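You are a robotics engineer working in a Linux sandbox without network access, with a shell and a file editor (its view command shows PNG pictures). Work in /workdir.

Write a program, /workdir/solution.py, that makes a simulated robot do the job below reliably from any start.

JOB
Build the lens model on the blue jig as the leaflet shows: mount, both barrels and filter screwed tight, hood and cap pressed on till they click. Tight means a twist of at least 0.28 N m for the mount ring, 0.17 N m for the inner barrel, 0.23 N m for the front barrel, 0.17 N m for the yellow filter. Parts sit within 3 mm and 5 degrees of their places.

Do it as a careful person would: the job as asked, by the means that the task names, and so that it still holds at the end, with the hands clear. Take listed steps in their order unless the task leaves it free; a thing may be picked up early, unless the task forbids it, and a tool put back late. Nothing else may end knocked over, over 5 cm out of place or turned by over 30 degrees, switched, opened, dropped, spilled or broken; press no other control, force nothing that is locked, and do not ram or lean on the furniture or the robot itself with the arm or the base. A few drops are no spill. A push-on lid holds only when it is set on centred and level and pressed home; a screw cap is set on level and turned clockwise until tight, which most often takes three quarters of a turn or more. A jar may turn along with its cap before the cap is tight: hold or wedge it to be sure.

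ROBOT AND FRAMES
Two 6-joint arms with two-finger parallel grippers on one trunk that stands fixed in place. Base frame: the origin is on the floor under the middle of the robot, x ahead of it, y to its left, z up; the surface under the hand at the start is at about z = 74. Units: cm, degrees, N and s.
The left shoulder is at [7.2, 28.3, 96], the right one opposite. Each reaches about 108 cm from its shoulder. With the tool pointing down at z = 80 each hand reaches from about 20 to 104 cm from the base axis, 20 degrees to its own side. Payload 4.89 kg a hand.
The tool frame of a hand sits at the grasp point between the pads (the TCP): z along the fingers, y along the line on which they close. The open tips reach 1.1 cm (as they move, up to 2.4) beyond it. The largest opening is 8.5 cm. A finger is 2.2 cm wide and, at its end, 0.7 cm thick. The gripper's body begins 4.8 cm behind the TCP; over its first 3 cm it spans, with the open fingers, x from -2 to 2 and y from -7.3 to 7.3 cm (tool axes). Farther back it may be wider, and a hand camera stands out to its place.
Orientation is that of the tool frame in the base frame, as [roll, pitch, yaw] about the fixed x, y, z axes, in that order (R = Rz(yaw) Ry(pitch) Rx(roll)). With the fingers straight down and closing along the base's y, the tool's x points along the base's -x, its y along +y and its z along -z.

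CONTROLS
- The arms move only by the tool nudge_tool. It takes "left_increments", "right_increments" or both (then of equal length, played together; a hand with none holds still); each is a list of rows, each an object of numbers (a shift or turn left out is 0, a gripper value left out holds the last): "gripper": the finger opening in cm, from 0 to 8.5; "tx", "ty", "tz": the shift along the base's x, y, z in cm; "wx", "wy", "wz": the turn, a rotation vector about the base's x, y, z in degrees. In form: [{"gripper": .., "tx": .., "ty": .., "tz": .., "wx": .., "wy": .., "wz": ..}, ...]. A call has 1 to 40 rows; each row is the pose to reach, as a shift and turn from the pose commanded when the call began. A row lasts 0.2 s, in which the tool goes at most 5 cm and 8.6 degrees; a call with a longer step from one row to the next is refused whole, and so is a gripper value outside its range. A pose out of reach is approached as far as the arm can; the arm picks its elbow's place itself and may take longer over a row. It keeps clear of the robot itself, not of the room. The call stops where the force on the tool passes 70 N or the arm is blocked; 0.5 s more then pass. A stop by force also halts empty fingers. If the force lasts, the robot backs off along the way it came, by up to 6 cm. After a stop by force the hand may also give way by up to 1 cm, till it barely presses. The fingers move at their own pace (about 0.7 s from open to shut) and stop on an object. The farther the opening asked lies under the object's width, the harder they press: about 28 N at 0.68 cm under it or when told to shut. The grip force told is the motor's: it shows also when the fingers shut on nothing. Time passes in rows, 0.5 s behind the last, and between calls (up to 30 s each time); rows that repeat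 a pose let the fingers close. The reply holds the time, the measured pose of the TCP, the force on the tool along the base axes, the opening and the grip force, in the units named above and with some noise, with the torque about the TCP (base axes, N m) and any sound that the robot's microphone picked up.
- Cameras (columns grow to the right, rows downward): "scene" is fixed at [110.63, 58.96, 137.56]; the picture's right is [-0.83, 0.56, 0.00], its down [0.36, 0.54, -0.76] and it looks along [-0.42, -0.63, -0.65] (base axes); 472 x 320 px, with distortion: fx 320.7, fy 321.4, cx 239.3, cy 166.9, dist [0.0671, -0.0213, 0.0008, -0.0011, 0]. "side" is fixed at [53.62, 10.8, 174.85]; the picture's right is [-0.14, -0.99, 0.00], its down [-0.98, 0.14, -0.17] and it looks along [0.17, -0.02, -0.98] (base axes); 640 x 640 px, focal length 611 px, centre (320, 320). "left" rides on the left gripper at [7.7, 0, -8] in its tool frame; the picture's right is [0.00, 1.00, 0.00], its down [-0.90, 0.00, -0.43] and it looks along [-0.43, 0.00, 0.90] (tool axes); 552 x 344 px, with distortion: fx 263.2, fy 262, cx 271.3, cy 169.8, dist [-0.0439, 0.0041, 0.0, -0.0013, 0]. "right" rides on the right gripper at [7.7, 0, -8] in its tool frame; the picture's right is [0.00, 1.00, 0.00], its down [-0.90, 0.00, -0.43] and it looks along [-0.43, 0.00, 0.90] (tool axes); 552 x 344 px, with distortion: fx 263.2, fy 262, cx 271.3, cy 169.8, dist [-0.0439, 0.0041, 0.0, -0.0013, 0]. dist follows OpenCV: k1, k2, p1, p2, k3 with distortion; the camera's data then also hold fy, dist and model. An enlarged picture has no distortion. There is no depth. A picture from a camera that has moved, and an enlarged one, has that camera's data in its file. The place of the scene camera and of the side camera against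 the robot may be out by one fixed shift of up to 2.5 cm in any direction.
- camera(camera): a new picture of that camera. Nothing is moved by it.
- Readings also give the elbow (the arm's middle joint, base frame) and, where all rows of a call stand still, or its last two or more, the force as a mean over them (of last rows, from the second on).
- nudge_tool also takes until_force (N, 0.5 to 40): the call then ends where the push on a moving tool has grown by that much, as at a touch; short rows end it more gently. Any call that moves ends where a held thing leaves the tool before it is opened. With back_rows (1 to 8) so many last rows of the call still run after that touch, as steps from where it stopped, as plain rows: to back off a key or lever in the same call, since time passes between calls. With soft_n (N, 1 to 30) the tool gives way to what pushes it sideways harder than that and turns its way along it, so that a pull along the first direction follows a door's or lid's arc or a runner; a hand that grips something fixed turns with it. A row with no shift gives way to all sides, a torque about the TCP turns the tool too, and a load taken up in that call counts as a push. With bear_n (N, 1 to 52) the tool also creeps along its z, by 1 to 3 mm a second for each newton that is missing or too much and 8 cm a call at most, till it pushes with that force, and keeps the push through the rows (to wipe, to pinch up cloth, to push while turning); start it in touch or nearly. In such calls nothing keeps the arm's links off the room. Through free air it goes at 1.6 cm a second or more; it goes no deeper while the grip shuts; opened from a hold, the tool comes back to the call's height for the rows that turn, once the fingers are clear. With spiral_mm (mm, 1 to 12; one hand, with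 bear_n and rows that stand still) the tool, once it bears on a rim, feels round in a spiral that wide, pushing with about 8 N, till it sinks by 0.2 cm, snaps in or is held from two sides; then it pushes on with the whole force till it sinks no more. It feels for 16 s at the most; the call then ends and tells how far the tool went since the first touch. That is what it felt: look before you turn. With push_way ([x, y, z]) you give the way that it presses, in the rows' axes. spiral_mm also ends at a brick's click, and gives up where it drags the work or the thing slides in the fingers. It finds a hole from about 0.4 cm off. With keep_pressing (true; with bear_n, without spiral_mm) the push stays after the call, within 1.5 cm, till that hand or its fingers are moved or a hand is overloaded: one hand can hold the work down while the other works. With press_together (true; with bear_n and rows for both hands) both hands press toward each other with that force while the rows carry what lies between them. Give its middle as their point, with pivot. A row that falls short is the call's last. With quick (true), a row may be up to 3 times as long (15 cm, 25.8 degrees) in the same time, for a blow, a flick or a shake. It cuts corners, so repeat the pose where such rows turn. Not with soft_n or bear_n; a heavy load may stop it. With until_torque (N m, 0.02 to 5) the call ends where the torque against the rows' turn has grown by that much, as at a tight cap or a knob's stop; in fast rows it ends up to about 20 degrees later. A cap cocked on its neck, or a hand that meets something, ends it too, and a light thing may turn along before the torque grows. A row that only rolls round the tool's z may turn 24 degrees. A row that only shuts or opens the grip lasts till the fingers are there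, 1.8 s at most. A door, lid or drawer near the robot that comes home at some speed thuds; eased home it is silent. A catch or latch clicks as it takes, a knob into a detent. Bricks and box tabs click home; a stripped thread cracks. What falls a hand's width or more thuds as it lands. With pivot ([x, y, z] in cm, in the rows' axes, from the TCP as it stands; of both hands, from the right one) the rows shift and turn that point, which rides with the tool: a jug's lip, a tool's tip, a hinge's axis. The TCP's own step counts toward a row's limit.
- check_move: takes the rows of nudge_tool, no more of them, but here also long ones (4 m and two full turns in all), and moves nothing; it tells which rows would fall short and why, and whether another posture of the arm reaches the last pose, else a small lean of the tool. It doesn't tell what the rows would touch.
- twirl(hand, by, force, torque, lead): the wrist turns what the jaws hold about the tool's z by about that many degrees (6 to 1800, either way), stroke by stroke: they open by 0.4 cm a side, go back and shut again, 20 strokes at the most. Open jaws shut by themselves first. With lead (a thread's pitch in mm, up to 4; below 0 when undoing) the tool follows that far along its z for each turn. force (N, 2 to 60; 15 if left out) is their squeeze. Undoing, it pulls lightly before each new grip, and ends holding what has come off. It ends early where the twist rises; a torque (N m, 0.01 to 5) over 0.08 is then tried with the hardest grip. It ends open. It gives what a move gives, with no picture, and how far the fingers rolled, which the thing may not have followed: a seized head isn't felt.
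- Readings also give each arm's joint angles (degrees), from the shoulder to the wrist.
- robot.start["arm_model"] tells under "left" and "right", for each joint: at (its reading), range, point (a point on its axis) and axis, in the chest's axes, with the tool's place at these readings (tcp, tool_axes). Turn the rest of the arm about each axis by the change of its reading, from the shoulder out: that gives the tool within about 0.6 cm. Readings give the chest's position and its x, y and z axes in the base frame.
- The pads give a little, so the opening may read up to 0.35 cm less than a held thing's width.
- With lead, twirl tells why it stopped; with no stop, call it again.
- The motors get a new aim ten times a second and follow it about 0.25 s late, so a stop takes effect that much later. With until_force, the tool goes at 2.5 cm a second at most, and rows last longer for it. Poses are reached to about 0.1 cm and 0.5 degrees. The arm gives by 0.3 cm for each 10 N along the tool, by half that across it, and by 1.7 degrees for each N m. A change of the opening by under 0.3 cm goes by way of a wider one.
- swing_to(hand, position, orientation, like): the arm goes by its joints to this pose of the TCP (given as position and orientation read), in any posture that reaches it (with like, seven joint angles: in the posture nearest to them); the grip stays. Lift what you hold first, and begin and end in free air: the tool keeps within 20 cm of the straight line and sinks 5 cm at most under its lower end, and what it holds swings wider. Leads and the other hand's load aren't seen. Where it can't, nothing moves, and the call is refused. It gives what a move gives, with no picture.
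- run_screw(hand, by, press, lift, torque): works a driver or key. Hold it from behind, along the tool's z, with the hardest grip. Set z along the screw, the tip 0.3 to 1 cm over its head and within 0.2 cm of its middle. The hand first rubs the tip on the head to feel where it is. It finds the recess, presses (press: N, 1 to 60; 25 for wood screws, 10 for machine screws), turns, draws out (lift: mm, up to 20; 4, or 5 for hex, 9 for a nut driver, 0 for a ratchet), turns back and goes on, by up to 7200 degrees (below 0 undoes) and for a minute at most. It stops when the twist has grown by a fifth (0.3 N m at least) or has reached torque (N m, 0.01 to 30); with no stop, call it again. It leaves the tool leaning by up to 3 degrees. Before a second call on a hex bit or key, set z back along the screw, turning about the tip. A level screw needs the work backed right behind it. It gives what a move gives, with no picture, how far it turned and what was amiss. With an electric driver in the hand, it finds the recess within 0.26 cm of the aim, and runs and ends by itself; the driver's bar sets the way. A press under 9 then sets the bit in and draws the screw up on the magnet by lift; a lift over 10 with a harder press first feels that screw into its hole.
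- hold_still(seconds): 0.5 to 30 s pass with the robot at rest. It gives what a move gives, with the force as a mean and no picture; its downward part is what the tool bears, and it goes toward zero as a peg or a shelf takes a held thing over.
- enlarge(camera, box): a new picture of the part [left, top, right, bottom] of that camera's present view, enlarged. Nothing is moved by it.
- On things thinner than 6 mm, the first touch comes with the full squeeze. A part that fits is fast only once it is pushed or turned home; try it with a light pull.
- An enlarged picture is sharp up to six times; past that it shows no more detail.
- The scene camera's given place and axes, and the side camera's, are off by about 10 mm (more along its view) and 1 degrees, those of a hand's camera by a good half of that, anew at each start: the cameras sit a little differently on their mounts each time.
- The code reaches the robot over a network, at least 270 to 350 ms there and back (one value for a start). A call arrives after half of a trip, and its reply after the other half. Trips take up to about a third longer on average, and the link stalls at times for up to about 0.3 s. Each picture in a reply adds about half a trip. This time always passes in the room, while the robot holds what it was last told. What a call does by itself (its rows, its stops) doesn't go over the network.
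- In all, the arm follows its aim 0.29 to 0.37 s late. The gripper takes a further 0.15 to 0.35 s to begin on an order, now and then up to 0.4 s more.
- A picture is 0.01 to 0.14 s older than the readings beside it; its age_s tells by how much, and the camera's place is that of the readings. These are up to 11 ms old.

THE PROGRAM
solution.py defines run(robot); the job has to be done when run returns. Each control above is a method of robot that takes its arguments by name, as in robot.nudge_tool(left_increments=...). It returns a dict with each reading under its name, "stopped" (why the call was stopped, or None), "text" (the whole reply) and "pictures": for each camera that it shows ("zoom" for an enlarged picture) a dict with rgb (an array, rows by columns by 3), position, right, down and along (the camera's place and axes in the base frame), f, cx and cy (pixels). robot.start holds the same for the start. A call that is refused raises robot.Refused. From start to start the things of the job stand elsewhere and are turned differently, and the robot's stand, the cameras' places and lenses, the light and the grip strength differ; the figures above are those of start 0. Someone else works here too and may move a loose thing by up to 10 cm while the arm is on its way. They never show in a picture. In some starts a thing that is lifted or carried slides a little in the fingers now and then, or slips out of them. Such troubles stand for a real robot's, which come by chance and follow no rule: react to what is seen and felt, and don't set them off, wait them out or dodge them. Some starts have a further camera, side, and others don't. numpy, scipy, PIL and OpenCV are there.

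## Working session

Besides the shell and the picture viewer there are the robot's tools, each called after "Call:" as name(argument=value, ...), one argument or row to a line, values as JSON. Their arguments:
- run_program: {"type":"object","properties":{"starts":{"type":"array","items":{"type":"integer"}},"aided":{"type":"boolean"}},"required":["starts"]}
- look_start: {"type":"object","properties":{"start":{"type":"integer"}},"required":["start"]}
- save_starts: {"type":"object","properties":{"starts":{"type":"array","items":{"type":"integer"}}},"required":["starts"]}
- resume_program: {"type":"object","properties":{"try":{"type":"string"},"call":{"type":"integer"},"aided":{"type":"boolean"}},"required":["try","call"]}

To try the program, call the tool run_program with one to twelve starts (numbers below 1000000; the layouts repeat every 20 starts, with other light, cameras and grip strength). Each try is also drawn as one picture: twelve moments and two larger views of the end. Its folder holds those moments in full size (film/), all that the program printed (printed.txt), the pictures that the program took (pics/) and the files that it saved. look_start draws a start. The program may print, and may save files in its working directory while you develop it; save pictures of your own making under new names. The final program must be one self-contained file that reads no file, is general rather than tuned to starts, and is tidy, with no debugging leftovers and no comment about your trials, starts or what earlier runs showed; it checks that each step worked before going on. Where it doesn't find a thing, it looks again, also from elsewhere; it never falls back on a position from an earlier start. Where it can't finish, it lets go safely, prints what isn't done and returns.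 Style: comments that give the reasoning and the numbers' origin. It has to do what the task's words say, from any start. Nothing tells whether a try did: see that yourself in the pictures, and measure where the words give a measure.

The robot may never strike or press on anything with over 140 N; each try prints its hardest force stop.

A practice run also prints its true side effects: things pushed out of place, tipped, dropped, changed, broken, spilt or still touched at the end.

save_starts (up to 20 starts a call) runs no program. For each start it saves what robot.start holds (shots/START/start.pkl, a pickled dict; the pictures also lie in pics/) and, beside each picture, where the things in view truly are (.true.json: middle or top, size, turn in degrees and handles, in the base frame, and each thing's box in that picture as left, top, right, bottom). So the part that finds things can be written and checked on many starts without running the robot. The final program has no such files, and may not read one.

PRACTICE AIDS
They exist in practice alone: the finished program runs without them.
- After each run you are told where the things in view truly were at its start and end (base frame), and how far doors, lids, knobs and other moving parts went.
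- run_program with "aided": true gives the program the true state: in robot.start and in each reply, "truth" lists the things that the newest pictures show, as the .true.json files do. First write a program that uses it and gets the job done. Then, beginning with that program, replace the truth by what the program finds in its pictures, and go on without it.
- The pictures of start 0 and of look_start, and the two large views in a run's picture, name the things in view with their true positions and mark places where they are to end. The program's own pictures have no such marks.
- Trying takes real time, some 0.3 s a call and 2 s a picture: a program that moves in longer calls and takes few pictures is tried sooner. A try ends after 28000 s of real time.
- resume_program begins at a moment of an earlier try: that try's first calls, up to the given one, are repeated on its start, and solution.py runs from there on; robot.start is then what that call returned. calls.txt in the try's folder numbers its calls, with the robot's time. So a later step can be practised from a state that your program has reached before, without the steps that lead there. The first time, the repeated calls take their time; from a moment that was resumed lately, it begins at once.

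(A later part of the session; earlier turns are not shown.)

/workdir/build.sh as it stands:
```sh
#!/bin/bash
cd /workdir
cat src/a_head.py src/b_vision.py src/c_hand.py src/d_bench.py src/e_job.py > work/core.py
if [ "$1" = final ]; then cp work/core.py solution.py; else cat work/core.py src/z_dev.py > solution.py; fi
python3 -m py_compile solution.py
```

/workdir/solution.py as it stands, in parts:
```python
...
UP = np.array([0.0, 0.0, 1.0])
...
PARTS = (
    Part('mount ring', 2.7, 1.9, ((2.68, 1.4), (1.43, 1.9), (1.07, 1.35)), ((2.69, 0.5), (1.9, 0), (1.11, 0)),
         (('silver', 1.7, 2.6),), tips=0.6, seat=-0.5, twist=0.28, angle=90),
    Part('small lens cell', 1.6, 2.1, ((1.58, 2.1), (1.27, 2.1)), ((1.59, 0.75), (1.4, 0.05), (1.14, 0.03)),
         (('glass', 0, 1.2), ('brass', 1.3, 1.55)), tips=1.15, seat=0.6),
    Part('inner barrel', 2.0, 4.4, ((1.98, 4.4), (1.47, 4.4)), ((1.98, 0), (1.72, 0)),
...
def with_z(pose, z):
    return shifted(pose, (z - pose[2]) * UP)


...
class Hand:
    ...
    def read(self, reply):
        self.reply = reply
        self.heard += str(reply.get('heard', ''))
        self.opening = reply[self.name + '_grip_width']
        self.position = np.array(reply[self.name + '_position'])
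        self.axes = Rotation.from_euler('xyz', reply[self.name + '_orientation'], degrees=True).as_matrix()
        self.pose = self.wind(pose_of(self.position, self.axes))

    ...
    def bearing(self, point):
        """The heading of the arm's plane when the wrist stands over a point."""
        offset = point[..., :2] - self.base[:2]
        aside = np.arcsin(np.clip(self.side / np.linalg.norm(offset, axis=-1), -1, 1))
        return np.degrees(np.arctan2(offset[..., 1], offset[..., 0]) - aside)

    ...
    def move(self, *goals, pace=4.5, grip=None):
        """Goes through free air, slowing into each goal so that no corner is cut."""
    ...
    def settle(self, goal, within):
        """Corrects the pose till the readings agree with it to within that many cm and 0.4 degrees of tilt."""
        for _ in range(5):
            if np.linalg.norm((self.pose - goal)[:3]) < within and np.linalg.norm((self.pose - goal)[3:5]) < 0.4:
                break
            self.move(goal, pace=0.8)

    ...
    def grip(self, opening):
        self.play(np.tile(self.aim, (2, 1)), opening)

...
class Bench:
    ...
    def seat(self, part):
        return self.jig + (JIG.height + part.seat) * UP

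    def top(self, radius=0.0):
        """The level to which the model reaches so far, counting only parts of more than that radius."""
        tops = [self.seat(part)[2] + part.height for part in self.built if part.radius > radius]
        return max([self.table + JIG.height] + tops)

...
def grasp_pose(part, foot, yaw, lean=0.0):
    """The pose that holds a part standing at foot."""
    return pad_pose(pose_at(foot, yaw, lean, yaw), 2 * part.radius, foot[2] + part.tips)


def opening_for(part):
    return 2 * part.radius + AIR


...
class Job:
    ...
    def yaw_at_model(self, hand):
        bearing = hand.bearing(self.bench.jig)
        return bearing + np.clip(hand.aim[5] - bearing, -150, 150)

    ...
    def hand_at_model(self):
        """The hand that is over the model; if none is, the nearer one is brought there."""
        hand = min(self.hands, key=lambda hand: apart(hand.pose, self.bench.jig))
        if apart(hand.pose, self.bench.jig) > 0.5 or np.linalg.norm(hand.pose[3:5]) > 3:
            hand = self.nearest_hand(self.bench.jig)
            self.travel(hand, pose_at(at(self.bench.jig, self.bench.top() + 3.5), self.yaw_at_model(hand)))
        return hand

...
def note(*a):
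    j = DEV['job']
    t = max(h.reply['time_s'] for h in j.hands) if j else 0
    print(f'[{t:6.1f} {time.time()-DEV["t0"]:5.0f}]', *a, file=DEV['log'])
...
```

```bash
cd /workdir && grep -E "twirl|POSE|=====|!!" runs/020_start10/log.txt | grep -v "spot \[[0-9. -]* 74\." | cut -c1-420 | head -30
```

```text
[  96.4   119] ===== mount ring
[ 161.1   181]    twirl 1440 [67.99, 9.96, 78.13] [180.0, -0.2, 65.7] ['fingers rolled: 98.0', 'strokes: 3', 'stopped: the twist at the wrist rose to the torque asked for']
[ 178.9   198]    twirl -188.0 [68.01, 10.05, 78.23] [180.0, 0.3, -106.3] ['fingers rolled: -188.0', 'strokes: 2']
[ 194.6   200]   !! screw the mount ring does not screw home
[ 194.6   200] ===== mount ring
[ 257.2   268] POSE mount ring 4 spot [72.   13.4  73.99] score 0.15 [70.38 13.1  76.56] tilt 59 ('true', [68.0, 10.0, 76.4], [75.4, 77.3], 0)
[ 288.5   297] POSE mount ring 4 spot [67.96  9.95 75.39] score 0.38 [67.92  9.99 76.39] tilt 0 ('true', [68.0, 10.0, 76.4], [75.4, 77.3], 0)
[ 302.7   320]    twirl 1440 [68.0, 9.98, 78.03] [-179.8, 0.2, -168.9] ['fingers rolled: 141.0', 'strokes: 3', 'stopped: the twist at the wrist rose to the torque asked for']
[ 322.5   321] ===== small lens cell
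[ 347.3   339] ===== inner barrel
[ 375.2   429]    twirl 1440 [68.0, 9.96, 81.71] [-179.6, -0.4, 11.1] ['fingers rolled: 1060.0', 'strokes: 7']
[ 446.6   449]    twirl 1440 [67.91, 9.99, 81.88] [180.0, -0.1, 177.7] ['fingers rolled: 9.0', 'strokes: 2', 'stopped: the twist at the wrist rose to the torque asked for']
[ 469.7   534]    twirl -1159.0 [67.97, 10.0, 82.22] [-180.0, -0.5, -42.5] ['fingers rolled: -860.0', 'strokes: 6']
[ 547.0   537]   !! screw the inner barrel does not screw home
[ 547.0   537] ===== inner barrel
[ 606.7   599] POSE inner barrel 4 spot [64.8   5.6  73.99] score 0.18 [66.58  7.08 76.25] tilt 80 ('true', [68.0, 10.0, 79.2], [77.0, 81.4], 0)
[ 634.6   624] POSE inner barrel 4 spot [71.7   6.5  73.99] score 0.19 [70.8   7.64 75.97] tilt 79 ('true', [68.0, 10.0, 79.2], [77.0, 81.4], 0)
[ 661.8   649] POSE inner barrel 4 spot [75.6  57.8  73.99] score 0.01 [74.97 57.19 76.22] tilt 0 ('true', [68.0, 10.0, 79.2], [77.0, 81.4], 0)
[ 691.4   671] POSE inner barrel 4 spot [67.96  9.95 76.89] score 0.45 [67.96  9.91 79.07] tilt 0 ('true', [68.0, 10.0, 79.2], [77.0, 81.4], 0)
[ 701.9   698]    twirl 1440 [68.01, 9.96, 81.87] [179.8, 0.1, -163.2] ['fingers rolled: 135.0', 'strokes: 3', 'stopped: the twist at the wrist rose to the torque asked for']
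[ 719.5   734]    twirl -225.0 [67.99, 10.05, 81.98] [179.6, 0.0, -118.9] ['fingers rolled: -225.0', 'strokes: 3']
[ 751.0   736]   !! screw the inner barrel does not screw home
[ 751.0   736] ===== inner barrel
[ 808.4   789] POSE inner barrel 4 spot [64.8   5.6  73.99] score 0.18 [65.84  6.79 76.59] tilt 73 ('true', [68.0, 10.0, 79.2], [77.0, 81.4], 0)
[ 835.9   813] POSE inner barrel 4 spot [75.6  57.8  73.99] score 0.01 [74.97 57.19 76.22] tilt 0 ('true', [68.0, 10.0, 79.2], [77.0, 81.4], 0)
[ 865.5   844] POSE inner barrel 4 spot [71.7   6.5  73.99] score 0.18 [70.93  8.1  77.3 ] tilt 76 ('true', [68.0, 10.0, 79.2], [77.0, 81.4], 0)
[ 894.3   870] POSE inner barrel 4 spot [67.96  9.95 76.89] score 0.44 [67.91  9.94 79.09] tilt 0 ('true', [68.0, 10.0, 79.2], [77.0, 81.4], 0)
[ 906.4   896]    twirl 1440 [68.07, 10.02, 81.9] [179.7, 0.0, -155.4] ['fingers rolled: 135.0', 'strokes: 3', 'stopped: the twist at the wrist rose to the torque asked for']
[ 923.6   932]    twirl -225.0 [68.02, 10.01, 82.01] [179.6, -0.1, -111.5] ['fingers rolled: -225.0', 'strokes: 3']
[ 954.4   934]   !! screw the inner barrel does not screw home
```

```bash
cd /workdir && python3 - <<'E'
import pickle
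for run in ('020_start10','020_start5','020_start3'):
    V=pickle.load(open(f'runs/{run}/views.pkl','rb'))
    last=None
    print(run)
    for d in V:
        t=d['truth']
        if 'mount ring' in t and 'inner barrel' in t or ('mount ring' in t and d['part']=='mount ring'):
            row=tuple((round(t[n].get('turn',t[n].get('yaw',0))),t[n]['centre'][2],tuple(t[n]['foot_top_z'])) if n in t else None for n in ('mount ring','small lens cell','inner barrel'))
            if row!=last and d['time']<1500: print('  ',round(d['time']),d['part'],row)
            last=row
print(t)
E
for s in 5 3; do grep -E "twirl" runs/020_start$s/log.txt | cut -c1-220 | head -11; done; grep -n "twirl" runs/020_start10/calls.txt | head -8
```

```text
020_start10
   4  ((77, 74.9, (74.0, 75.9)), (21, 75.1, (74.0, 76.1)), (-148, 76.2, (74.0, 78.4)))
   142 mount ring ((77, 75.0, (74.0, 75.9)), (21, 75.1, (74.0, 76.1)), (-148, 76.2, (74.0, 78.4)))
   150 mount ring ((77, 78.4, (77.5, 79.4)), (21, 75.1, (74.0, 76.1)), (-148, 76.2, (74.0, 78.4)))
   157 mount ring ((77, 76.4, (75.4, 77.3)), (21, 75.1, (74.0, 76.1)), (-148, 76.2, (74.0, 78.4)))
   198 mount ring ((175, 76.4, (75.4, 77.3)), (21, 75.1, (74.0, 76.1)), (-148, 76.2, (74.0, 78.4)))
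   325 small lens cell ((27, 76.4, (75.4, 77.3)), (21, 75.1, (74.0, 76.1)), (-148, 76.2, (74.0, 78.4)))
   338 small lens cell ((27, 76.4, (75.4, 77.3)), (21, 80.0, (79.0, 81.1)), (-148, 76.2, (74.0, 78.4)))
   347 small lens cell ((27, 76.4, (75.4, 77.3)), (21, 77.6, (76.5, 78.6)), (-148, 76.2, (74.0, 78.4)))
   364 inner barrel ((27, 76.4, (75.4, 77.3)), (21, 77.6, (76.5, 78.6)), (-148, 82.4, (80.2, 84.7)))
   373 inner barrel ((27, 76.4, (75.4, 77.3)), (21, 77.6, (76.5, 78.6)), (-148, 79.4, (77.2, 81.6)))
   552 inner barrel ((166, 76.4, (75.4, 77.3)), (160, 77.6, (76.5, 78.6)), (-9, 79.2, (77.0, 81.4)))
   754 inner barrel ((-113, 76.4, (75.4, 77.3)), (-119, 77.6, (76.5, 78.6)), (72, 79.2, (77.0, 81.4)))
   958 inner barrel ((-39, 76.4, (75.4, 77.3)), (-45, 77.6, (76.5, 78.6)), (147, 79.2, (77.0, 81.4)))
   1160 inner barrel ((49, 76.4, (75.4, 77.3)), (42, 77.6, (76.5, 78.6)), (-126, 79.2, (77.0, 81.4)))
   1362 inner barrel ((135, 76.4, (75.4, 77.3)), (128, 77.6, (76.5, 78.6)), (-40, 79.2, (77.0, 81.4)))
020_start5
   4  ((-147, 74.9, (74.0, 75.9)), (132, 75.1, (74.0, 76.1)), (-88, 76.2, (74.0, 78.4)))
   149 mount ring ((-147, 78.4, (77.5, 79.4)), (132, 75.1, (74.0, 76.1)), (-88, 76.2, (74.0, 78.4)))
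   158 mount ring ((-147, 76.4, (75.4, 77.3)), (132, 75.1, (74.0, 76.1)), (-88, 76.2, (74.0, 78.4)))
   198 mount ring ((-55, 76.4, (75.4, 77.3)), (132, 75.1, (74.0, 76.1)), (-88, 76.2, (74.0, 78.4)))
   330 small lens cell ((-144, 76.4, (75.4, 77.3)), (132, 75.1, (74.0, 76.1)), (-88, 76.2, (74.0, 78.4)))
   342 small lens cell ((-144, 76.4, (75.4, 77.3)), (132, 80.0, (78.9, 81.0)), (-88, 76.2, (74.0, 78.4)))
   351 small lens cell ((-144, 76.4, (75.4, 77.3)), (132, 77.6, (76.5, 78.6)), (-88, 76.2, (74.0, 78.4)))
   363 inner barrel ((-144, 76.4, (75.4, 77.3)), (132, 77.6, (76.5, 78.6)), (-87, 76.2, (74.0, 78.4)))
   393 inner barrel ((-144, 76.4, (75.4, 77.3)), (132, 77.6, (76.5, 78.6)), (-87, 82.4, (80.2, 84.6)))
   402 inner barrel ((-144, 76.4, (75.4, 77.3)), (132, 77.6, (76.5, 78.6)), (-87, 79.4, (77.2, 81.6)))
   599 inner barrel ((-12, 76.4, (75.4, 77.3)), (-95, 77.6, (76.5, 78.6)), (48, 79.2, (77.0, 81.4)))
   830 inner barrel ((65, 76.4, (75.4, 77.3)), (-18, 77.6, (76.5, 78.6)), (125, 79.2, (77.0, 81.4)))
   1060 inner barrel ((137, 76.4, (75.4, 77.3)), (54, 77.6, (76.5, 78.6)), (-165, 79.2, (77.0, 81.4)))
   1292 inner barrel ((-123, 76.4, (75.4, 77.3)), (153, 77.6, (76.5, 78.6)), (-64, 79.2, (77.0, 81.4)))
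020_start3
   5  ((-55, 74.9, (74.0, 75.9)), (53, 75.1, (74.0, 76.1)), (56, 76.2, (74.0, 78.4)))
   152 mount ring ((-55, 75.0, (74.0, 75.9)), (53, 75.1, (74.0, 76.1)), (56, 76.2, (74.0, 78.4)))
   158 mount ring ((-55, 78.5, (77.5, 79.4)), (53, 75.1, (74.0, 76.1)), (56, 76.2, (74.0, 78.4)))
   166 mount ring ((-55, 76.4, (75.4, 77.3)), (53, 75.1, (74.0, 76.1)), (56, 76.2, (74.0, 78.4)))
   207 mount ring ((29, 76.4, (75.4, 77.3)), (53, 75.1, (74.0, 76.1)), (56, 76.2, (74.0, 78.4)))
   406 small lens cell ((-61, 76.4, (75.4, 77.3)), (53, 75.1, (74.0, 76.1)), (56, 76.2, (74.0, 78.4)))
   419 small lens cell ((-61, 76.4, (75.4, 77.3)), (53, 80.0, (78.9, 81.1)), (56, 76.2, (74.0, 78.4)))
   428 small lens cell ((-61, 76.4, (75.4, 77.3)), (53, 77.6, (76.5, 78.6)), (56, 76.2, (74.0, 78.4)))
   448 inner barrel ((-61, 76.4, (75.4, 77.3)), (53, 77.6, (76.5, 78.6)), (56, 82.4, (80.2, 84.6)))
   457 inner barrel ((-61, 76.4, (75.4, 77.3)), (53, 77.6, (76.5, 78.6)), (56, 79.4, (77.2, 81.6)))
   643 inner barrel ((73, 76.4, (75.4, 77.3)), (-173, 77.6, (76.5, 78.6)), (-167, 79.2, (77.0, 81.4)))
   887 inner barrel ((176, 76.4, (75.4, 77.3)), (-69, 77.6, (76.5, 78.6)), (-65, 79.2, (77.0, 81.4)))
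   1132 inner barrel ((-101, 76.4, (75.4, 77.3)), (14, 77.6, (76.5, 78.6)), (17, 79.2, (77.0, 81.4)))
   1371 inner barrel ((-18, 76.4, (75.4, 77.3)), (97, 77.6, (76.5, 78.6)), (100, 79.2, (77.0, 81.4)))
{'small lens cell': {'name': 'small lens cell', 'centre': [77.9, 10.0, 77.6], 'size': [3.2, 3.2, 2.1], 'yaw': -54.0, 'tilt': 0, 'foot_top_z': [76.5, 78.6]}, 'scale ring': {'name': 'scale ring', 'centre': [75.7, -2.7, 74.5], 'size': [5.2, 5.2, 1.0], 'yaw': -13.0, 'tilt': 0, 'foot_top_z': [74.0, 75.0]}, 'ribbed focus ring': {'name': 'ribbed focus ring', 'centre': [56.1, 32.4, 74.9], 'size': [5.5, 5.5, 1.8], 'yaw': 100.0, 'tilt': 0, 'foot_top_z': [74.0, 75.8]}, 'aperture ring': {'name': 'aperture ring', 'centre': [62.6, 9.4, 74.5], 'size': [5.3, 5.3, 1.0], 'yaw': -168.0, 'tilt': 0, 'foot_top_z': [74.0, 75.0]}, 'iris unit': {'name': 'iris unit', 'centre': [74.7, 34.0, 74.8], 'size': [3.4, 3.4, 1.6], 'yaw': -73.0, 'tilt': 0, 'foot_top_z': [74.0, 75.6]}, 'large lens cell': {'name': 'large lens cell', 'centre': [67.0, 21.2, 74.8], 'size': [3.8, 3.8, 1.6], 'yaw': 119.0, 'tilt': 0, 'foot_top_z': [74.0, 75.6]}, 'mount ring': {'name': 'mount ring', 'centre': [78.0, 10.0, 76.4], 'size': [5.4, 5.4, 1.9], 'yaw': -169.0, 'tilt': 0, 'foot_top_z': [75.4, 77.3]}, 'inner barrel': {'name': 'inner barrel', 'centre': [78.0, 10.0, 79.2], 'size': [4.0, 4.0, 4.4], 'yaw': -51.0, 'tilt': 0, 'foot_top_z': [77.0, 81.4]}, 'front barrel': {'name': 'front barrel', 'centre': [79.5, -15.8, 75.7], 'size': [5.0, 5.0, 3.5], 'yaw': 140.0, 'tilt': 0, 'foot_top_z': [74.0, 77.5]}, 'yellow filter': {'name': 'yellow filter', 'centre': [66.5, 0.7, 74.6], 'size': [5.0, 5.0, 1.2], 'yaw': 134.0, 'tilt': 0, 'foot_top_z': [74.0, 75.2]}, 'lens hood': {'name': 'lens hood', 'centre': [105.7, 33.1, 75.4], 'size': [5.7, 5.7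, 2.8], 'yaw': 60.0, 'tilt': 0, 'foot_top_z': [74.0, 76.8]}, 'hood cap': {'name': 'hood cap', 'centre': [88.0, 19.7, 74.7], 'size': [5.7, 5.7, 1.3], 'yaw': -165.0, 'tilt': 0, 'foot_top_z': [74.0, 75.3]}, 'leaflet': {'name': 'leaflet', 'centre': [106.8, 5.4, 87.3], 'size': [42.0, 19.3, 26.5], 'yaw': -100.0, 'tilt': 0, 'foot_top_z': [74.0, 100.5]}}
[ 160.5   178]    twirl 1440 [88.03, 15.02, 78.1] [-179.9, -0.3, 67.2] ['fingers rolled: 92.0', 'strokes: 3', 'stopped: the twist at the wrist rose to the torque asked for']
[ 178.1   195]    twirl -182.0 [87.95, 14.87, 78.16] [179.8, 0.2, -111.0] ['fingers rolled: -182.0', 'strokes: 2']
[ 306.6   332]    twirl 1440 [88.02, 14.99, 78.11] [180.0, -0.1, -169.3] ['fingers rolled: 87.0', 'strokes: 3', 'stopped: the twist at the wrist rose to the torque asked for']
[ 406.2   464]    twirl 1440 [88.0, 14.99, 81.68] [179.6, -0.1, 21.0] ['fingers rolled: 900.0', 'strokes: 6']
[ 480.1   508]    twirl 1440 [88.0, 14.97, 81.95] [-179.7, -0.2, -171.9] ['fingers rolled: 187.0', 'strokes: 4', 'stopped: the twist at the wrist rose to the torque asked for']
[ 516.2   593]    twirl -1177.0 [88.05, 14.96, 82.18] [-179.7, -0.5, -41.8] ['fingers rolled: -850.0', 'strokes: 6']
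[ 776.6   777]    twirl 1440 [88.0, 14.97, 81.86] [-180.0, 0.0, -159.7] ['fingers rolled: 138.0', 'strokes: 3', 'stopped: the twist at the wrist rose to the torque asked for']
[ 794.5   811]    twirl -228.0 [88.03, 14.91, 81.96] [-179.9, 0.1, -111.8] ['fingers rolled: -228.0', 'strokes: 3']
[1006.8  1008]    twirl 1440 [88.03, 14.99, 81.85] [179.8, 0.2, -151.2] ['fingers rolled: 133.0', 'strokes: 3', 'stopped: the twist at the wrist rose to the torque asked for']
[1024.6  1043]    twirl -223.0 [87.98, 14.97, 81.95] [179.5, 0.7, -109.3] ['fingers rolled: -223.0', 'strokes: 3']
[1238.6  1236]    twirl 1440 [87.98, 14.97, 81.87] [180.0, 0.0, -165.8] ['fingers rolled: 158.0', 'strokes: 3', 'stopped: the twist at the wrist rose to the torque asked for']
[ 170.0   177]    twirl 1440 [78.0, 9.98, 78.12] [-179.5, -0.1, 68.8] ['fingers rolled: 84.0', 'strokes: 3', 'stopped: the twist at the wrist rose to the torque asked for']
[ 186.6   195]    twirl -174.0 [78.02, 9.96, 78.2] [179.4, 0.0, -117.5] ['fingers rolled: -174.0', 'strokes: 2']
[ 385.1   385]    twirl 1440 [78.07, 9.98, 78.05] [179.8, -0.2, -171.7] ['fingers rolled: 85.0', 'strokes: 3', 'stopped: the twist at the wrist rose to the torque asked for']
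[ 460.9   512]    twirl 1440 [77.96, 9.98, 81.78] [179.8, 0.7, 11.3] ['fingers rolled: 1070.0', 'strokes: 7']
[ 534.1   536]    twirl 1440 [78.06, 9.99, 81.81] [179.8, 0.1, -172.8] ['fingers rolled: 8.0', 'strokes: 2', 'stopped: the twist at the wrist rose to the torque asked for']
[ 557.5   629]    twirl -1168.0 [78.06, 9.96, 82.07] [179.2, 0.3, -43.1] ['fingers rolled: -850.0', 'strokes: 6']
[ 831.9   816]    twirl 1440 [78.06, 10.02, 81.79] [-179.8, -0.1, -171.9] ['fingers rolled: 156.0', 'strokes: 3', 'stopped: the twist at the wrist rose to the torque asked for']
[ 850.2   854]    twirl -246.0 [78.05, 10.0, 81.84] [-179.9, -0.1, -105.7] ['fingers rolled: -246.0', 'strokes: 3']
[1077.6  1050]    twirl 1440 [78.0, 9.98, 81.85] [180.0, 0.1, -160.4] ['fingers rolled: 136.0', 'strokes: 3', 'stopped: the twist at the wrist rose to the torque asked for']
[1096.0  1081]    twirl -226.0 [78.02, 10.0, 82.04] [179.9, 0.3, -114.5] ['fingers rolled: -226.0', 'strokes: 3']
[1316.9  1268]    twirl 1440 [78.05, 10.01, 81.79] [-179.7, 0.2, -157.6] ['fingers rolled: 135.0', 'strokes: 3', 'stopped: the twist at the wrist rose to the torque asked for']
63:63 178.9 s twirl
64:64 191.4 s twirl
101:101 320.6 s twirl
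134:134 445.0 s twirl
136:136 469.7 s twirl
137:137 543.6 s twirl
192:192 719.5 s twirl
193:193 747.0 s twirl
```

```bash
cd /workdir && cat > work/exp7.py <<'E'

_screw = Job.screw
def _ramp(j, part, sign, limit, steps):
    hand = j.hand_at_model()
    pose = grasp_pose(part, j.bench.seat(part) + 0.05 * UP, j.yaw_at_model(hand))
    pose[5] = hand.bearing(j.bench.jig)
    hand.move(with_z(pose, hand.aim[2]))
    hand.move(pose, pace=1.5, grip=opening_for(part)); hand.settle(pose, 0.08); hand.grip(0)
    def truth():
        r = j.robot.camera(camera='scene')
        return [(t['name'][:6], t['yaw']) for t in r['truth'] if t['name'] in ('mount ring', 'inner barrel', 'front barrel', 'yellow filter')]
    note('RAMP', part.name, sign, truth())
    y0 = hand.pose[5]; out = []
    for k in range(steps):
        hand.read(j.robot.nudge_tool(**{hand.name + '_increments': [dict(wz=sign * 0.5)] * 3}))
        tq = hand.reply[hand.name + '_torque'][2]
        out.append(f'{hand.pose[5] - y0:.1f}:{tq:.2f}' + (str(hand.reply.get('heard')) if hand.reply.get('heard') else ''))
        if abs(tq) > limit: break
    note('RAMP', ' '.join(out)); note('RAMP', truth())
    hand.aim = hand.pose
    hand.grip(opening_for(part))
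    hand.move(with_z(hand.aim, j.bench.top() + 3.5), pace=2.0)
def _screw2(j, part):
    _screw(j, part)
    mode = int(round(j.bench.jig[0]))
    if mode == 68: _ramp(j, part, -1, 0.62 if part is PARTS[0] else 0.5, 50)
    elif mode == 88: _ramp(j, part, -1, 1.3, 70)
    else:
        _ramp(j, part, 1, 1.3, 50)
        j.rolled = 9999; _screw(j, part)
Job.screw = _screw2
E
./build.sh && cat work/exp7.py >> solution.py && python3 -m py_compile solution.py
```

```text
(no output)
```

Call:
run_program(
  starts=[10,5,3],
  aided=true,
)

```text
start 10: the program ran to its end; ended at 1022 s after 423 calls; force stops 0; side effects: none; picture: runs/021_start10/film.png
truly, at the start (base frame, cm): small lens cell middle [60.5, -12.1, 75.1], turned 21.0 degrees; scale ring middle [83.3, 9.7, 74.5], turned 100.0 degrees; ribbed focus ring middle [82.4, -2.5, 74.9], turned 24.0 degrees; aperture ring middle [80.5, -16.4, 74.5], turned -23.0 degrees; iris unit middle [44.9, 13.5, 74.8], turned -177.0 degrees; large lens cell middle [68.2, -8.6, 74.8], turned 48.0 degrees; mount ring middle [45.6, 27.2, 74.9], turned 77.0 degrees; inner barrel middle [59.1, 20.0, 76.2], turned -148.0 degrees; front barrel middle [63.2, -19.1, 75.7], turned -116.0 degrees; yellow filter middle [39.8, -4.2, 74.6], turned -170.0 degrees; lens hood middle [71.1, 31.7, 75.4], turned -90.0 degrees; hood cap middle [56.4, 8.7, 74.7], turned -95.0 degrees
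truly, at the end (base frame, cm): small lens cell middle [68.0, 10.0, 77.6], turned 21.0 degrees; scale ring middle [68.0, 10.0, 77.4], turned 99.0 degrees; ribbed focus ring middle [68.0, 10.0, 78.8], turned 23.0 degrees; aperture ring middle [68.0, 9.9, 80.2], turned -24.0 degrees; iris unit middle [68.0, 10.0, 81.5], turned 169.0 degrees; large lens cell middle [68.0, 10.0, 82.7], turned 18.0 degrees; mount ring middle [68.0, 10.0, 76.4], turned -13.0 degrees; inner barrel middle [68.0, 10.0, 79.1], turned -147.0 degrees; front barrel middle [68.0, 10.0, 82.5], turned 135.0 degrees; yellow filter middle [68.0, 10.0, 84.5], turned 176.0 degrees; lens hood middle [68.0, 10.0, 86.0], turned -90.0 degrees; hood cap middle [68.0, 10.0, 87.7], turned -95.0 degrees

start 5: the program ran to its end; ended at 1469 s after 664 calls; force stops 0; side effects: none; picture: runs/021_start5/film.png
truly, at the start (base frame, cm): small lens cell middle [83.3, 8.0, 75.1], turned 132.0 degrees; scale ring middle [80.0, 29.2, 74.5], turned -87.0 degrees; ribbed focus ring middle [83.3, -1.8, 74.9], turned 23.0 degrees; aperture ring middle [83.5, -11.3, 74.5], turned -30.0 degrees; iris unit middle [90.9, 26.8, 74.8], turned 49.0 degrees; large lens cell middle [100.8, 33.2, 74.8], turned 128.0 degrees; mount ring middle [75.5, 14.1, 74.9], turned -147.0 degrees; inner barrel middle [99.0, 11.7, 76.2], turned -88.0 degrees; front barrel middle [95.6, -0.1, 75.7], turned 7.0 degrees; yellow filter middle [64.3, -4.7, 74.6], turned -50.0 degrees; lens hood middle [89.8, 37.0, 75.4], turned 118.0 degrees; hood cap middle [92.3, -19.6, 74.7], turned -170.0 degrees
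truly, at the end (base frame, cm): small lens cell middle [88.0, 15.0, 77.6], turned 132.0 degrees; scale ring middle [88.0, 14.9, 77.4], turned -81.0 degrees; ribbed focus ring middle [88.0, 14.9, 78.8], turned 22.0 degrees; aperture ring middle [88.0, 15.0, 80.2], turned -32.0 degrees; iris unit middle [88.0, 14.9, 81.5], turned 30.0 degrees; large lens cell middle [88.0, 14.9, 82.7], turned 87.0 degrees; mount ring middle [88.0, 15.0, 76.4], turned 120.0 degrees; inner barrel middle [88.0, 15.0, 79.2], turned -85.0 degrees; front barrel middle [88.0, 15.0, 82.5], turned -119.0 degrees; yellow filter middle [88.0, 15.0, 84.5], turned -74.0 degrees; lens hood middle [88.0, 15.0, 86.0], turned 119.0 degrees; hood cap middle [88.0, 15.0, 87.7], turned -170.0 degrees
the left hand did not get through (stopped in row 7 (left hand): the held thing left the tool; the commanded pose is now the measured one)

start 3: the program ran to its end; ended at 1298 s after 505 calls; force stops 0; side effects: none; picture: runs/021_start3/film.png
truly, at the start (base frame, cm): small lens cell middle [87.4, 4.9, 75.1], turned 53.0 degrees; scale ring middle [75.7, -2.7, 74.5], turned -13.0 degrees; ribbed focus ring middle [56.1, 32.4, 74.9], turned 100.0 degrees; aperture ring middle [62.6, 9.4, 74.5], turned -168.0 degrees; iris unit middle [74.7, 34.0, 74.8], turned -73.0 degrees; large lens cell middle [67.0, 21.2, 74.8], turned 119.0 degrees; mount ring middle [75.2, 22.6, 74.9], turned -55.0 degrees; inner barrel middle [82.8, 44.2, 76.2], turned 56.0 degrees; front barrel middle [79.5, -15.8, 75.7], turned 140.0 degrees; yellow filter middle [66.5, 0.7, 74.6], turned 134.0 degrees; lens hood middle [105.7, 33.1, 75.4], turned 60.0 degrees; hood cap middle [88.0, 19.7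, 74.7], turned -165.0 degrees
truly, at the end (base frame, cm): small lens cell middle [78.0, 10.0, 77.6], turned 56.0 degrees; scale ring middle [78.0, 10.0, 77.4], turned -13.0 degrees; ribbed focus ring middle [78.0, 10.0, 78.8], turned 99.0 degrees; aperture ring middle [78.0, 10.0, 80.2], turned -168.0 degrees; iris unit middle [78.0, 10.0, 81.5], turned -70.0 degrees; large lens cell middle [78.0, 9.9, 82.7], turned 119.0 degrees; mount ring middle [78.0, 10.0, 76.4], turned -142.0 degrees; inner barrel middle [78.0, 10.0, 79.1], turned 59.0 degrees; front barrel middle [78.0, 10.0, 82.5], turned 46.0 degrees; yellow filter middle [78.0, 10.0, 84.5], turned 132.0 degrees; lens hood middle [78.0, 10.0, 86.0], turned 54.0 degrees; hood cap middle [78.0, 10.0, 87.7], turned -166.0 degrees
```

```bash
cd /workdir && for s in 10 5 3; do echo == $s; grep -E "RAMP|twirl" runs/021_start$s/log.txt | cut -c15-900; done
```

```text
== 10
    twirl 1440 [67.99, 10.01, 78.08] [179.8, 0.1, 73.2] ['fingers rolled: 86.0', 'strokes: 3', 'stopped: the twist at the wrist rose to the torque asked for']
 RAMP mount ring -1 [('mount ', -12.0), ('inner ', -148.0), ('front ', -116.0), ('yellow', -170.0)]
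 RAMP -0.1:0.26 -0.6:0.26 -0.6:0.27 -1.1:0.29 -1.6:0.28 -2.1:0.39 -2.5:0.37 -3.7:0.22 -3.7:0.25 -4.4:0.20 -5.1:0.16 -5.3:0.19 -6.1:0.19 -6.7:0.17 -6.9:0.21 -7.4:0.31 -7.6:0.36 -7.9:0.50 -8.4:0.57 -8.8:0.54 -9.2:0.67
 RAMP [('mount ', -13.0), ('inner ', -148.0), ('front ', -116.0), ('yellow', -170.0)]
    twirl 1440 [68.04, 10.0, 81.75] [179.6, 1.0, 10.2] ['fingers rolled: 1050.0', 'strokes: 7']
    twirl 1440 [67.93, 10.02, 81.9] [-179.8, 0.3, 162.7] ['fingers rolled: 19.0', 'strokes: 2', 'stopped: the twist at the wrist rose to the torque asked for']
 RAMP inner barrel -1 [('mount ', -9.0), ('inner ', -143.0), ('front ', -116.0), ('yellow', -170.0)]
 RAMP -0.3:0.11 -0.8:0.14 -1.0:0.22 -1.4:0.29 -1.9:0.29 -2.4:0.28 -2.9:0.30 -3.4:0.28 -4.0:0.28 -4.5:0.30 -5.1:0.29 -5.6:0.29 -5.9:0.40 -6.2:0.41 -7.0:0.42 -7.1:0.47 -7.8:0.46 -7.8:0.59
 RAMP [('mount ', -13.0), ('inner ', -147.0), ('front ', -116.0), ('yellow', -170.0)]
    twirl 1440 [68.01, 9.99, 84.52] [-179.8, -0.5, 58.3] ['fingers rolled: 1020.0', 'strokes: 7']
    twirl 1440 [68.01, 9.99, 84.73] [-179.7, -0.3, 155.0] ['fingers rolled: 112.0', 'strokes: 3', 'stopped: the twist at the wrist rose to the torque asked for']
 RAMP front barrel -1 [('mount ', -12.0), ('inner ', -146.0), ('front ', 166.0), ('yellow', -170.0)]
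 RAMP -0.1:0.23 -0.6:0.30 -0.7:0.22 -1.3:0.26 -1.8:0.28 -2.3:0.26 -2.8:0.28 -3.4:0.28 -3.9:0.31 -4.4:0.30 -4.8:0.33 -5.3:0.28 -5.8:0.30 -6.3:0.30 -6.8:0.33 -7.3:0.32 -7.8:0.33 -8.3:0.31 -8.9:0.29 -9.4:0.31 -9.8:0.30 -10.2:0.32 -10.7:0.32 -11.2:0.38 -11.6:0.34 -12.3:0.32 -12.8:0.34 -13.2:0.34 -13.7:0.33 -14.2:0.33 -14.9:0.33 -15.3:0.29 -15.7:0.36 -16.2:0.35 -16.7:0.36 -17.1:0.34 -17.6:0.35 -18.2:0.36 -18.7:0.32 -19.1:0.30 -19.8:0.33 -20.3:0.32 -20.7:0.31 -21.1:0.30 -21.7:0.31 -22.2:0.26 -22.7:0.32 -23.3:0.19 -23.9:0.24 -24.5:0.24
 RAMP [('mount ', -13.0), ('inner ', -147.0), ('front ', 148.0), ('yellow', -170.0)]
    twirl 1440 [68.02, 9.99, 86.4] [-179.6, 0.8, -171.7] ['fingers rolled: 694.0', 'strokes: 7', 'stopped: the twist at the wrist rose to the torque asked for']
 RAMP yellow filter -1 [('mount ', -9.0), ('inner ', -142.0), ('front ', 153.0), ('yellow', -163.0)]
 RAMP -0.3:0.14 -0.5:0.17 -1.1:0.22 -1.7:0.25 -1.8:0.24 -2.4:0.26 -3.0:0.23 -3.6:0.24 -3.9:0.18 -4.5:0.22 -5.0:0.26 -5.7:0.21 -5.8:0.26 -6.4:0.23 -7.0:0.27 -7.6:0.23 -8.1:0.19 -8.6:0.27 -8.7:0.23 -9.3:0.27 -9.8:0.29 -10.4:0.25 -11.0:0.29 -11.5:0.29 -12.0:0.33 -12.4:0.34 -12.9:0.35 -13.4:0.37 -13.8:0.37 -14.3:0.37 -14.7:0.33 -15.2:0.36 -15.6:0.38 -16.3:0.41 -16.7:0.34 -17.1:0.31 -17.7:0.39 -18.2:0.34 -18.8:0.33 -19.2:0.37 -19.6:0.38 -20.2:0.41 -20.6:0.33 -21.0:0.35 -21.6:0.39 -22.1:0.39 -22.6:0.42 -23.2:0.40 -23.7:0.37 -24.2:0.40
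 RAMP [('mount ', -13.0), ('inner ', -147.0), ('front ', 135.0), ('yellow', 176.0)]
== 5
    twirl 1440 [88.03, 15.03, 78.13] [-179.9, 0.3, 64.1] ['fingers rolled: 86.0', 'strokes: 3', 'stopped: the twist at the wrist rose to the torque asked for']
 RAMP mount ring -1 [('mount ', 121.0), ('inner ', -88.0), ('front ', 7.0), ('yellow', -50.0)]
 RAMP 0.0:0.26 -0.3:0.47 -0.9:0.54 -1.0:0.57 -1.5:0.60 -2.1:0.56 -2.7:0.55 -3.3:0.57 -3.9:0.48 -4.4:0.50 -4.6:0.44 -5.3:0.44 -5.7:0.49 -6.5:0.45 -6.8:0.38 -7.4:0.42 -8.2:0.34 -8.6:0.35 -8.9:0.40 -9.6:0.35 -10.0:0.37 -10.4:0.37 -10.8:0.33 -11.9:0.30 -11.9:0.24 -12.7:0.18 -13.3:0.19 -13.8:0.22 -14.3:0.18 -14.8:0.18 -15.5:0.18 -15.8:0.24 -16.2:0.33 -16.5:0.41 -16.8:0.49 -17.3:0.56 -17.4:0.62 -17.8:0.62 -18.2:0.77 -19.0:0.73 -19.3:0.74 -19.8:0.72 -20.6:0.65 -20.9:0.65 -21.5:0.68 -21.9:0.67 -22.5:0.61 -23.1:0.55 -23.7:0.52 -24.4:0.49 -24.4:0.56 -25.0:0.61 -25.6:0.55 -26.3:0.49 -26.5:0.52 -27.2:0.48 -27.9:0.48 -28.2:0.45 -29.0:0.45 -29.3:0.40 -29.8:0.43 -30.3:0.40 -30.9:0.36 -31.3:0.39 -31.9:0.43 -32.6:0.38 -33.0:0.34 -33.4:0.32 -34.2:0.32 -34.8:0.25
 RAMP [('mount ', 120.0), ('inner ', -88.0), ('front ', 7.0), ('yellow', -50.0)]
    twirl 1440 [87.98, 15.0, 81.69] [179.2, -0.6, 20.6] ['fingers rolled: 900.0', 'strokes: 6']
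    twirl 1440 [87.98, 14.97, 81.92] [179.8, 0.0, 80.1] ['fingers rolled: 129.0', 'strokes: 3', 'stopped: the twist at the wrist rose to the torque asked for']
 RAMP inner barrel -1 [('mount ', 120.0), ('inner ', -85.0), ('front ', 7.0), ('yellow', -50.0)]
 RAMP -0.1:0.21 -0.3:0.45 -0.4:0.49 -1.0:0.52 -1.7:0.56 -2.5:0.48 -2.6:0.47 -3.5:0.45 -3.9:0.36 -4.3:0.37 -4.8:0.43 -5.4:0.39 -5.7:0.37 -6.4:0.33 -6.7:0.40 -7.4:0.36 -7.9:0.32 -8.4:0.28 -8.8:0.34 -9.2:0.29 -10.0:0.34 -10.5:0.29 -11.0:0.28 -11.5:0.30 -12.0:0.29 -12.7:0.25 -13.3:0.19 -13.3:0.22 -13.9:0.27 -14.5:0.23 -15.3:0.13 -15.8:0.15 -16.2:0.15 -17.1:0.13 -17.4:0.10 -17.7:0.13 -18.5:0.15 -18.5:0.22 -18.8:0.43 -19.1:0.45 -20.1:0.36 -20.2:0.48 -20.4:0.49 -20.9:0.52 -21.4:0.62 -22.1:0.53 -22.7:0.54 -23.4:0.53 -23.6:0.51 -24.3:0.51 -24.6:0.50 -25.4:0.45 -25.8:0.41 -26.4:0.41 -26.7:0.43 -27.3:0.43 -27.7:0.37 -28.3:0.41 -28.7:0.37 -29.5:0.36 -29.9:0.36 -30.4:0.31 -31.0:0.28 -31.5:0.31 -32.0:0.32 -32.5:0.25 -33.0:0.31 -33.5:0.22 -34.1:0.27 -34.6:0.26
 RAMP [('mount ', 120.0), ('inner ', -86.0), ('front ', 7.0), ('yellow', -50.0)]
    twirl 1440 [87.95, 15.06, 84.67] [179.5, 0.6, 117.3] ['fingers rolled: 1124.0', 'strokes: 8', 'stopped: the twist at the wrist rose to the torque asked for']
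 RAMP front barrel -1 [('mount ', 124.0), ('inner ', -81.0), ('front ', -62.0), ('yellow', -50.0)]
 RAMP -0.1:0.22 -0.7:0.20 -1.3:0.23 -1.3:0.21 -2.3:0.22 -2.9:0.27 -3.0:0.23 -3.5:0.26 -4.1:0.24 -4.7:0.25 -5.2:0.28 -5.8:0.28 -5.9:0.18 -6.5:0.24 -7.1:0.28 -7.7:0.25 -8.2:0.32 -8.7:0.29 -8.7:0.23 -9.5:0.29 -10.0:0.27 -10.6:0.31 -11.2:0.27 -11.7:0.27 -12.3:0.30 -12.4:0.23 -13.1:0.33 -13.6:0.29 -14.2:0.27 -14.7:0.32 -15.2:0.31 -15.4:0.22 -15.9:0.26 -16.4:0.31 -16.9:0.29 -17.4:0.25 -17.9:0.31 -18.5:0.32 -19.1:0.35 -19.6:0.34 -20.1:0.29 -20.6:0.29 -21.1:0.31 -21.6:0.32 -22.1:0.37 -22.5:0.34 -22.9:0.30 -23.4:0.35 -23.9:0.30 -24.3:0.33 -24.7:0.33 -25.3:0.41 -25.8:0.33 -26.4:0.34 -26.9:0.32 -27.3:0.36 -27.9:0.36 -28.4:0.36 -28.8:0.36 -29.3:0.29 -29.8:0.36 -30.3:0.35 -30.9:0.35 -31.4:0.33 -31.8:0.34 -32.3:0.33 -32.9:0.40 -33.4:0.37 -33.8:0.34 -34.3:0.39
 RAMP [('mount ', 120.0), ('inner ', -86.0), ('front ', -95.0), ('yellow', -50.0)]
    twirl 1440 [88.0, 15.0, 86.43] [-179.2, 0.7, -161.2] ['fingers rolled: 707.0', 'strokes: 7', 'stopped: the twist at the wrist rose to the torque asked for']
 RAMP yellow filter -1 [('mount ', 125.0), ('inner ', -81.0), ('front ', -100.0), ('yellow', -53.0)]
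 RAMP 0.0:0.02 -0.3:0.21 -0.9:0.27 -1.4:0.26 -2.0:0.22 -2.2:0.25 -2.8:0.22 -3.4:0.22 -4.0:0.29 -4.2:0.18 -4.8:0.29 -5.5:0.24 -6.0:0.23 -6.2:0.23 -6.7:0.25 -7.4:0.17 -7.9:0.27 -8.5:0.28 -9.1:0.24 -9.2:0.25 -9.8:0.21 -10.5:0.21 -10.9:0.20 -11.6:0.15 -12.0:0.12 -12.7:-0.03 -13.0:0.11 -13.4:0.15 -14.3:0.14 -14.6:0.17 -14.9:0.22 -15.5:0.21 -16.1:0.24 -16.2:0.22 -16.8:0.26 -17.4:0.29 -17.9:0.27 -18.5:0.30 -19.0:0.28 -19.1:0.20 -19.7:0.26 -20.2:0.28 -20.7:0.36 -21.1:0.39 -21.6:0.34 -22.0:0.36 -22.4:0.42 -22.9:0.42 -23.5:0.42 -24.0:0.39 -24.4:0.39 -25.2:0.41 -25.6:0.44 -26.0:0.40 -26.4:0.41 -26.9:0.48 -27.5:0.44 -28.0:0.43 -28.5:0.46 -29.0:0.42 -29.4:0.44 -29.9:0.51 -30.4:0.48 -31.0:0.47 -31.5:0.45 -31.9:0.51 -32.4:0.45 -33.2:0.46 -33.5:0.48 -33.9:0.42
 RAMP [('mount ', 120.0), ('inner ', -86.0), ('front ', -119.0), ('yellow', -74.0)]
== 3
    twirl 1440 [78.02, 9.99, 78.17] [-179.8, 0.0, 68.7] ['fingers rolled: 84.0', 'strokes: 3', 'stopped: the twist at the wrist rose to the torque asked for']
 RAMP mount ring 1 [('mount ', -144.0), ('inner ', 56.0), ('front ', 140.0), ('yellow', 134.0)]
 RAMP 0.0:-0.29 0.8:-0.31 1.3:-0.28 1.8:-0.29 2.3:-0.28 2.4:-0.27 3.2:-0.29 3.6:-0.29 4.2:-0.30 4.7:-0.31 5.1:-0.29 5.6:-0.28 6.1:-0.28 6.6:-0.26 7.2:-0.28 7.8:-0.27 8.3:-0.22 8.9:-0.25 8.9:-0.23 9.9:-0.20 10.5:-0.21 10.5:-0.18 11.1:-0.22 11.8:-0.22 12.4:-0.18 13.1:-0.16 13.3:-0.20 13.9:-0.21 13.9:-0.19 14.6:-0.19 15.3:-0.13 16.0:-0.16 16.2:-0.20 16.9:-0.19 17.2:-0.12 18.0:-0.16 18.4:-0.15 18.8:-0.11 19.5:-0.14 19.9:-0.14 20.2:-0.10 21.0:-0.12 21.3:-0.10 21.9:-0.12 22.7:-0.10 23.1:-0.07 23.4:-0.12 24.1:-0.10 24.5:-0.07 24.9:-0.07
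 RAMP [('mount ', -119.0), ('inner ', 56.0), ('front ', 140.0), ('yellow', 134.0)]
    twirl 1440 [78.05, 9.98, 78.16] [-179.7, 0.0, 158.3] ['fingers rolled: 18.0', 'strokes: 2', 'stopped: the twist at the wrist rose to the torque asked for']
    twirl 1440 [78.01, 9.99, 81.8] [-179.5, 0.4, 18.4] ['fingers rolled: 1030.0', 'strokes: 7']
    twirl 1440 [78.0, 9.99, 81.84] [179.9, 0.2, -148.8] ['fingers rolled: 38.0', 'strokes: 2', 'stopped: the twist at the wrist rose to the torque asked for']
 RAMP inner barrel 1 [('mount ', -139.0), ('inner ', 63.0), ('front ', 140.0), ('yellow', 134.0)]
 RAMP 0.0:-0.06 0.5:-0.32 1.0:-0.29 1.4:-0.28 1.9:-0.29 2.4:-0.25 2.9:-0.26 3.4:-0.24 3.9:-0.24 4.5:-0.22 5.1:-0.24 5.7:-0.22 5.8:-0.21 6.4:-0.23 7.0:-0.21 7.6:-0.18 8.2:-0.23 8.4:-0.19 9.0:-0.19 9.7:-0.22 9.9:-0.19 10.5:-0.17 11.2:-0.15 11.4:-0.19 12.1:-0.14 12.8:-0.19 13.0:-0.13 13.7:-0.14 14.0:-0.12 14.8:-0.18 15.0:-0.15 15.6:-0.11 16.1:-0.16 16.7:-0.12 17.2:-0.09 17.7:-0.11 18.0:-0.10 18.6:-0.11 19.0:-0.07 19.9:-0.10 20.3:-0.11 20.7:-0.06 21.1:-0.08 21.8:-0.08 22.2:-0.05 22.6:-0.05 23.0:0.00 23.8:-0.03 24.2:-0.03 24.6:-0.07
 RAMP [('mount ', -114.0), ('inner ', 88.0), ('front ', 140.0), ('yellow', 134.0)]
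    twirl 1440 [78.07, 9.93, 81.8] [179.8, 0.2, 162.0] ['fingers rolled: 18.0', 'strokes: 2', 'stopped: the twist at the wrist rose to the torque asked for']
    twirl 1440 [78.02, 9.98, 84.61] [-179.8, 0.2, 59.3] ['fingers rolled: 1020.0', 'strokes: 7']
    twirl 1440 [78.0, 10.0, 84.68] [-179.9, 0.1, 137.6] ['fingers rolled: 131.0', 'strokes: 3', 'stopped: the twist at the wrist rose to the torque asked for']
 RAMP front barrel 1 [('mount ', -142.0), ('inner ', 59.0), ('front ', 47.0), ('yellow', 134.0)]
 RAMP 0.1:-0.22 0.2:-0.28 0.8:-0.32 1.3:-0.27 1.8:-0.25 2.3:-0.30 2.8:-0.27 3.4:-0.29 3.9:-0.24 4.5:-0.27 5.0:-0.29 5.1:-0.25 5.7:-0.29 6.3:-0.28 6.9:-0.26 7.5:-0.30 8.0:-0.26 8.1:-0.19 8.7:-0.24 9.3:-0.22 9.9:-0.22 10.5:-0.25 11.1:-0.23 11.3:-0.25 11.9:-0.22 12.6:-0.23 12.6:-0.13 13.4:-0.23 14.0:-0.23 14.7:-0.21 14.9:-0.22 15.7:-0.18 15.9:-0.20 16.6:-0.16 17.0:-0.17 17.2:-0.17 18.0:-0.17 18.7:-0.18 19.1:-0.19 19.3:-0.21 20.3:-0.14 20.6:-0.14 20.8:-0.16 21.6:-0.10 22.0:-0.09 22.8:-0.12 23.1:-0.12 23.4:-0.12 24.2:-0.14 24.5:-0.10
 RAMP [('mount ', -122.0), ('inner ', 78.0), ('front ', 71.0), ('yellow', 134.0)]
    twirl 1440 [78.11, 10.03, 84.69] [-179.9, 0.1, -152.3] ['fingers rolled: 8.0', 'strokes: 2', 'stopped: the twist at the wrist rose to the torque asked for']
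    twirl 1440 [78.0, 10.0, 86.5] [-179.7, 0.7, -160.1] ['fingers rolled: 710.0', 'strokes: 7', 'stopped: the twist at the wrist rose to the torque asked for']
 RAMP yellow filter 1 [('mount ', -140.0), ('inner ', 61.0), ('front ', 42.0), ('yellow', 129.0)]
 RAMP 0.2:-0.19 0.7:-0.30 0.9:-0.25 1.5:-0.27 2.2:-0.17 2.8:-0.24 2.9:-0.25 3.5:-0.29 4.2:-0.21 4.8:-0.24 4.9:-0.22 5.6:-0.21 6.2:-0.26 6.8:-0.18 6.9:-0.22 7.6:-0.23 8.2:-0.22 8.4:-0.20 9.0:-0.24 9.7:-0.22 9.9:-0.21 10.5:-0.20 11.2:-0.21 11.5:-0.25 12.2:-0.20 12.4:-0.19 13.2:-0.14 13.8:-0.17 14.0:-0.17 14.8:-0.16 15.0:-0.16 15.8:-0.16 16.0:-0.16 16.8:-0.15 17.0:-0.14 17.8:-0.13 18.2:-0.13 18.6:-0.14 19.5:-0.16 19.7:-0.13 20.0:-0.09 20.9:-0.13 21.2:-0.10 21.9:-0.15 22.2:-0.13 22.8:-0.13 23.1:-0.10 24.0:-0.11 24.3:-0.15 24.7:-0.11
 RAMP [('mount ', -122.0), ('inner ', 79.0), ('front ', 66.0), ('yellow', 153.0)]
    twirl 1440 [78.04, 10.0, 86.63] [179.9, -0.2, -147.6] ['fingers rolled: 8.0', 'strokes: 2', 'stopped: the twist at the wrist rose to the torque asked for']
```

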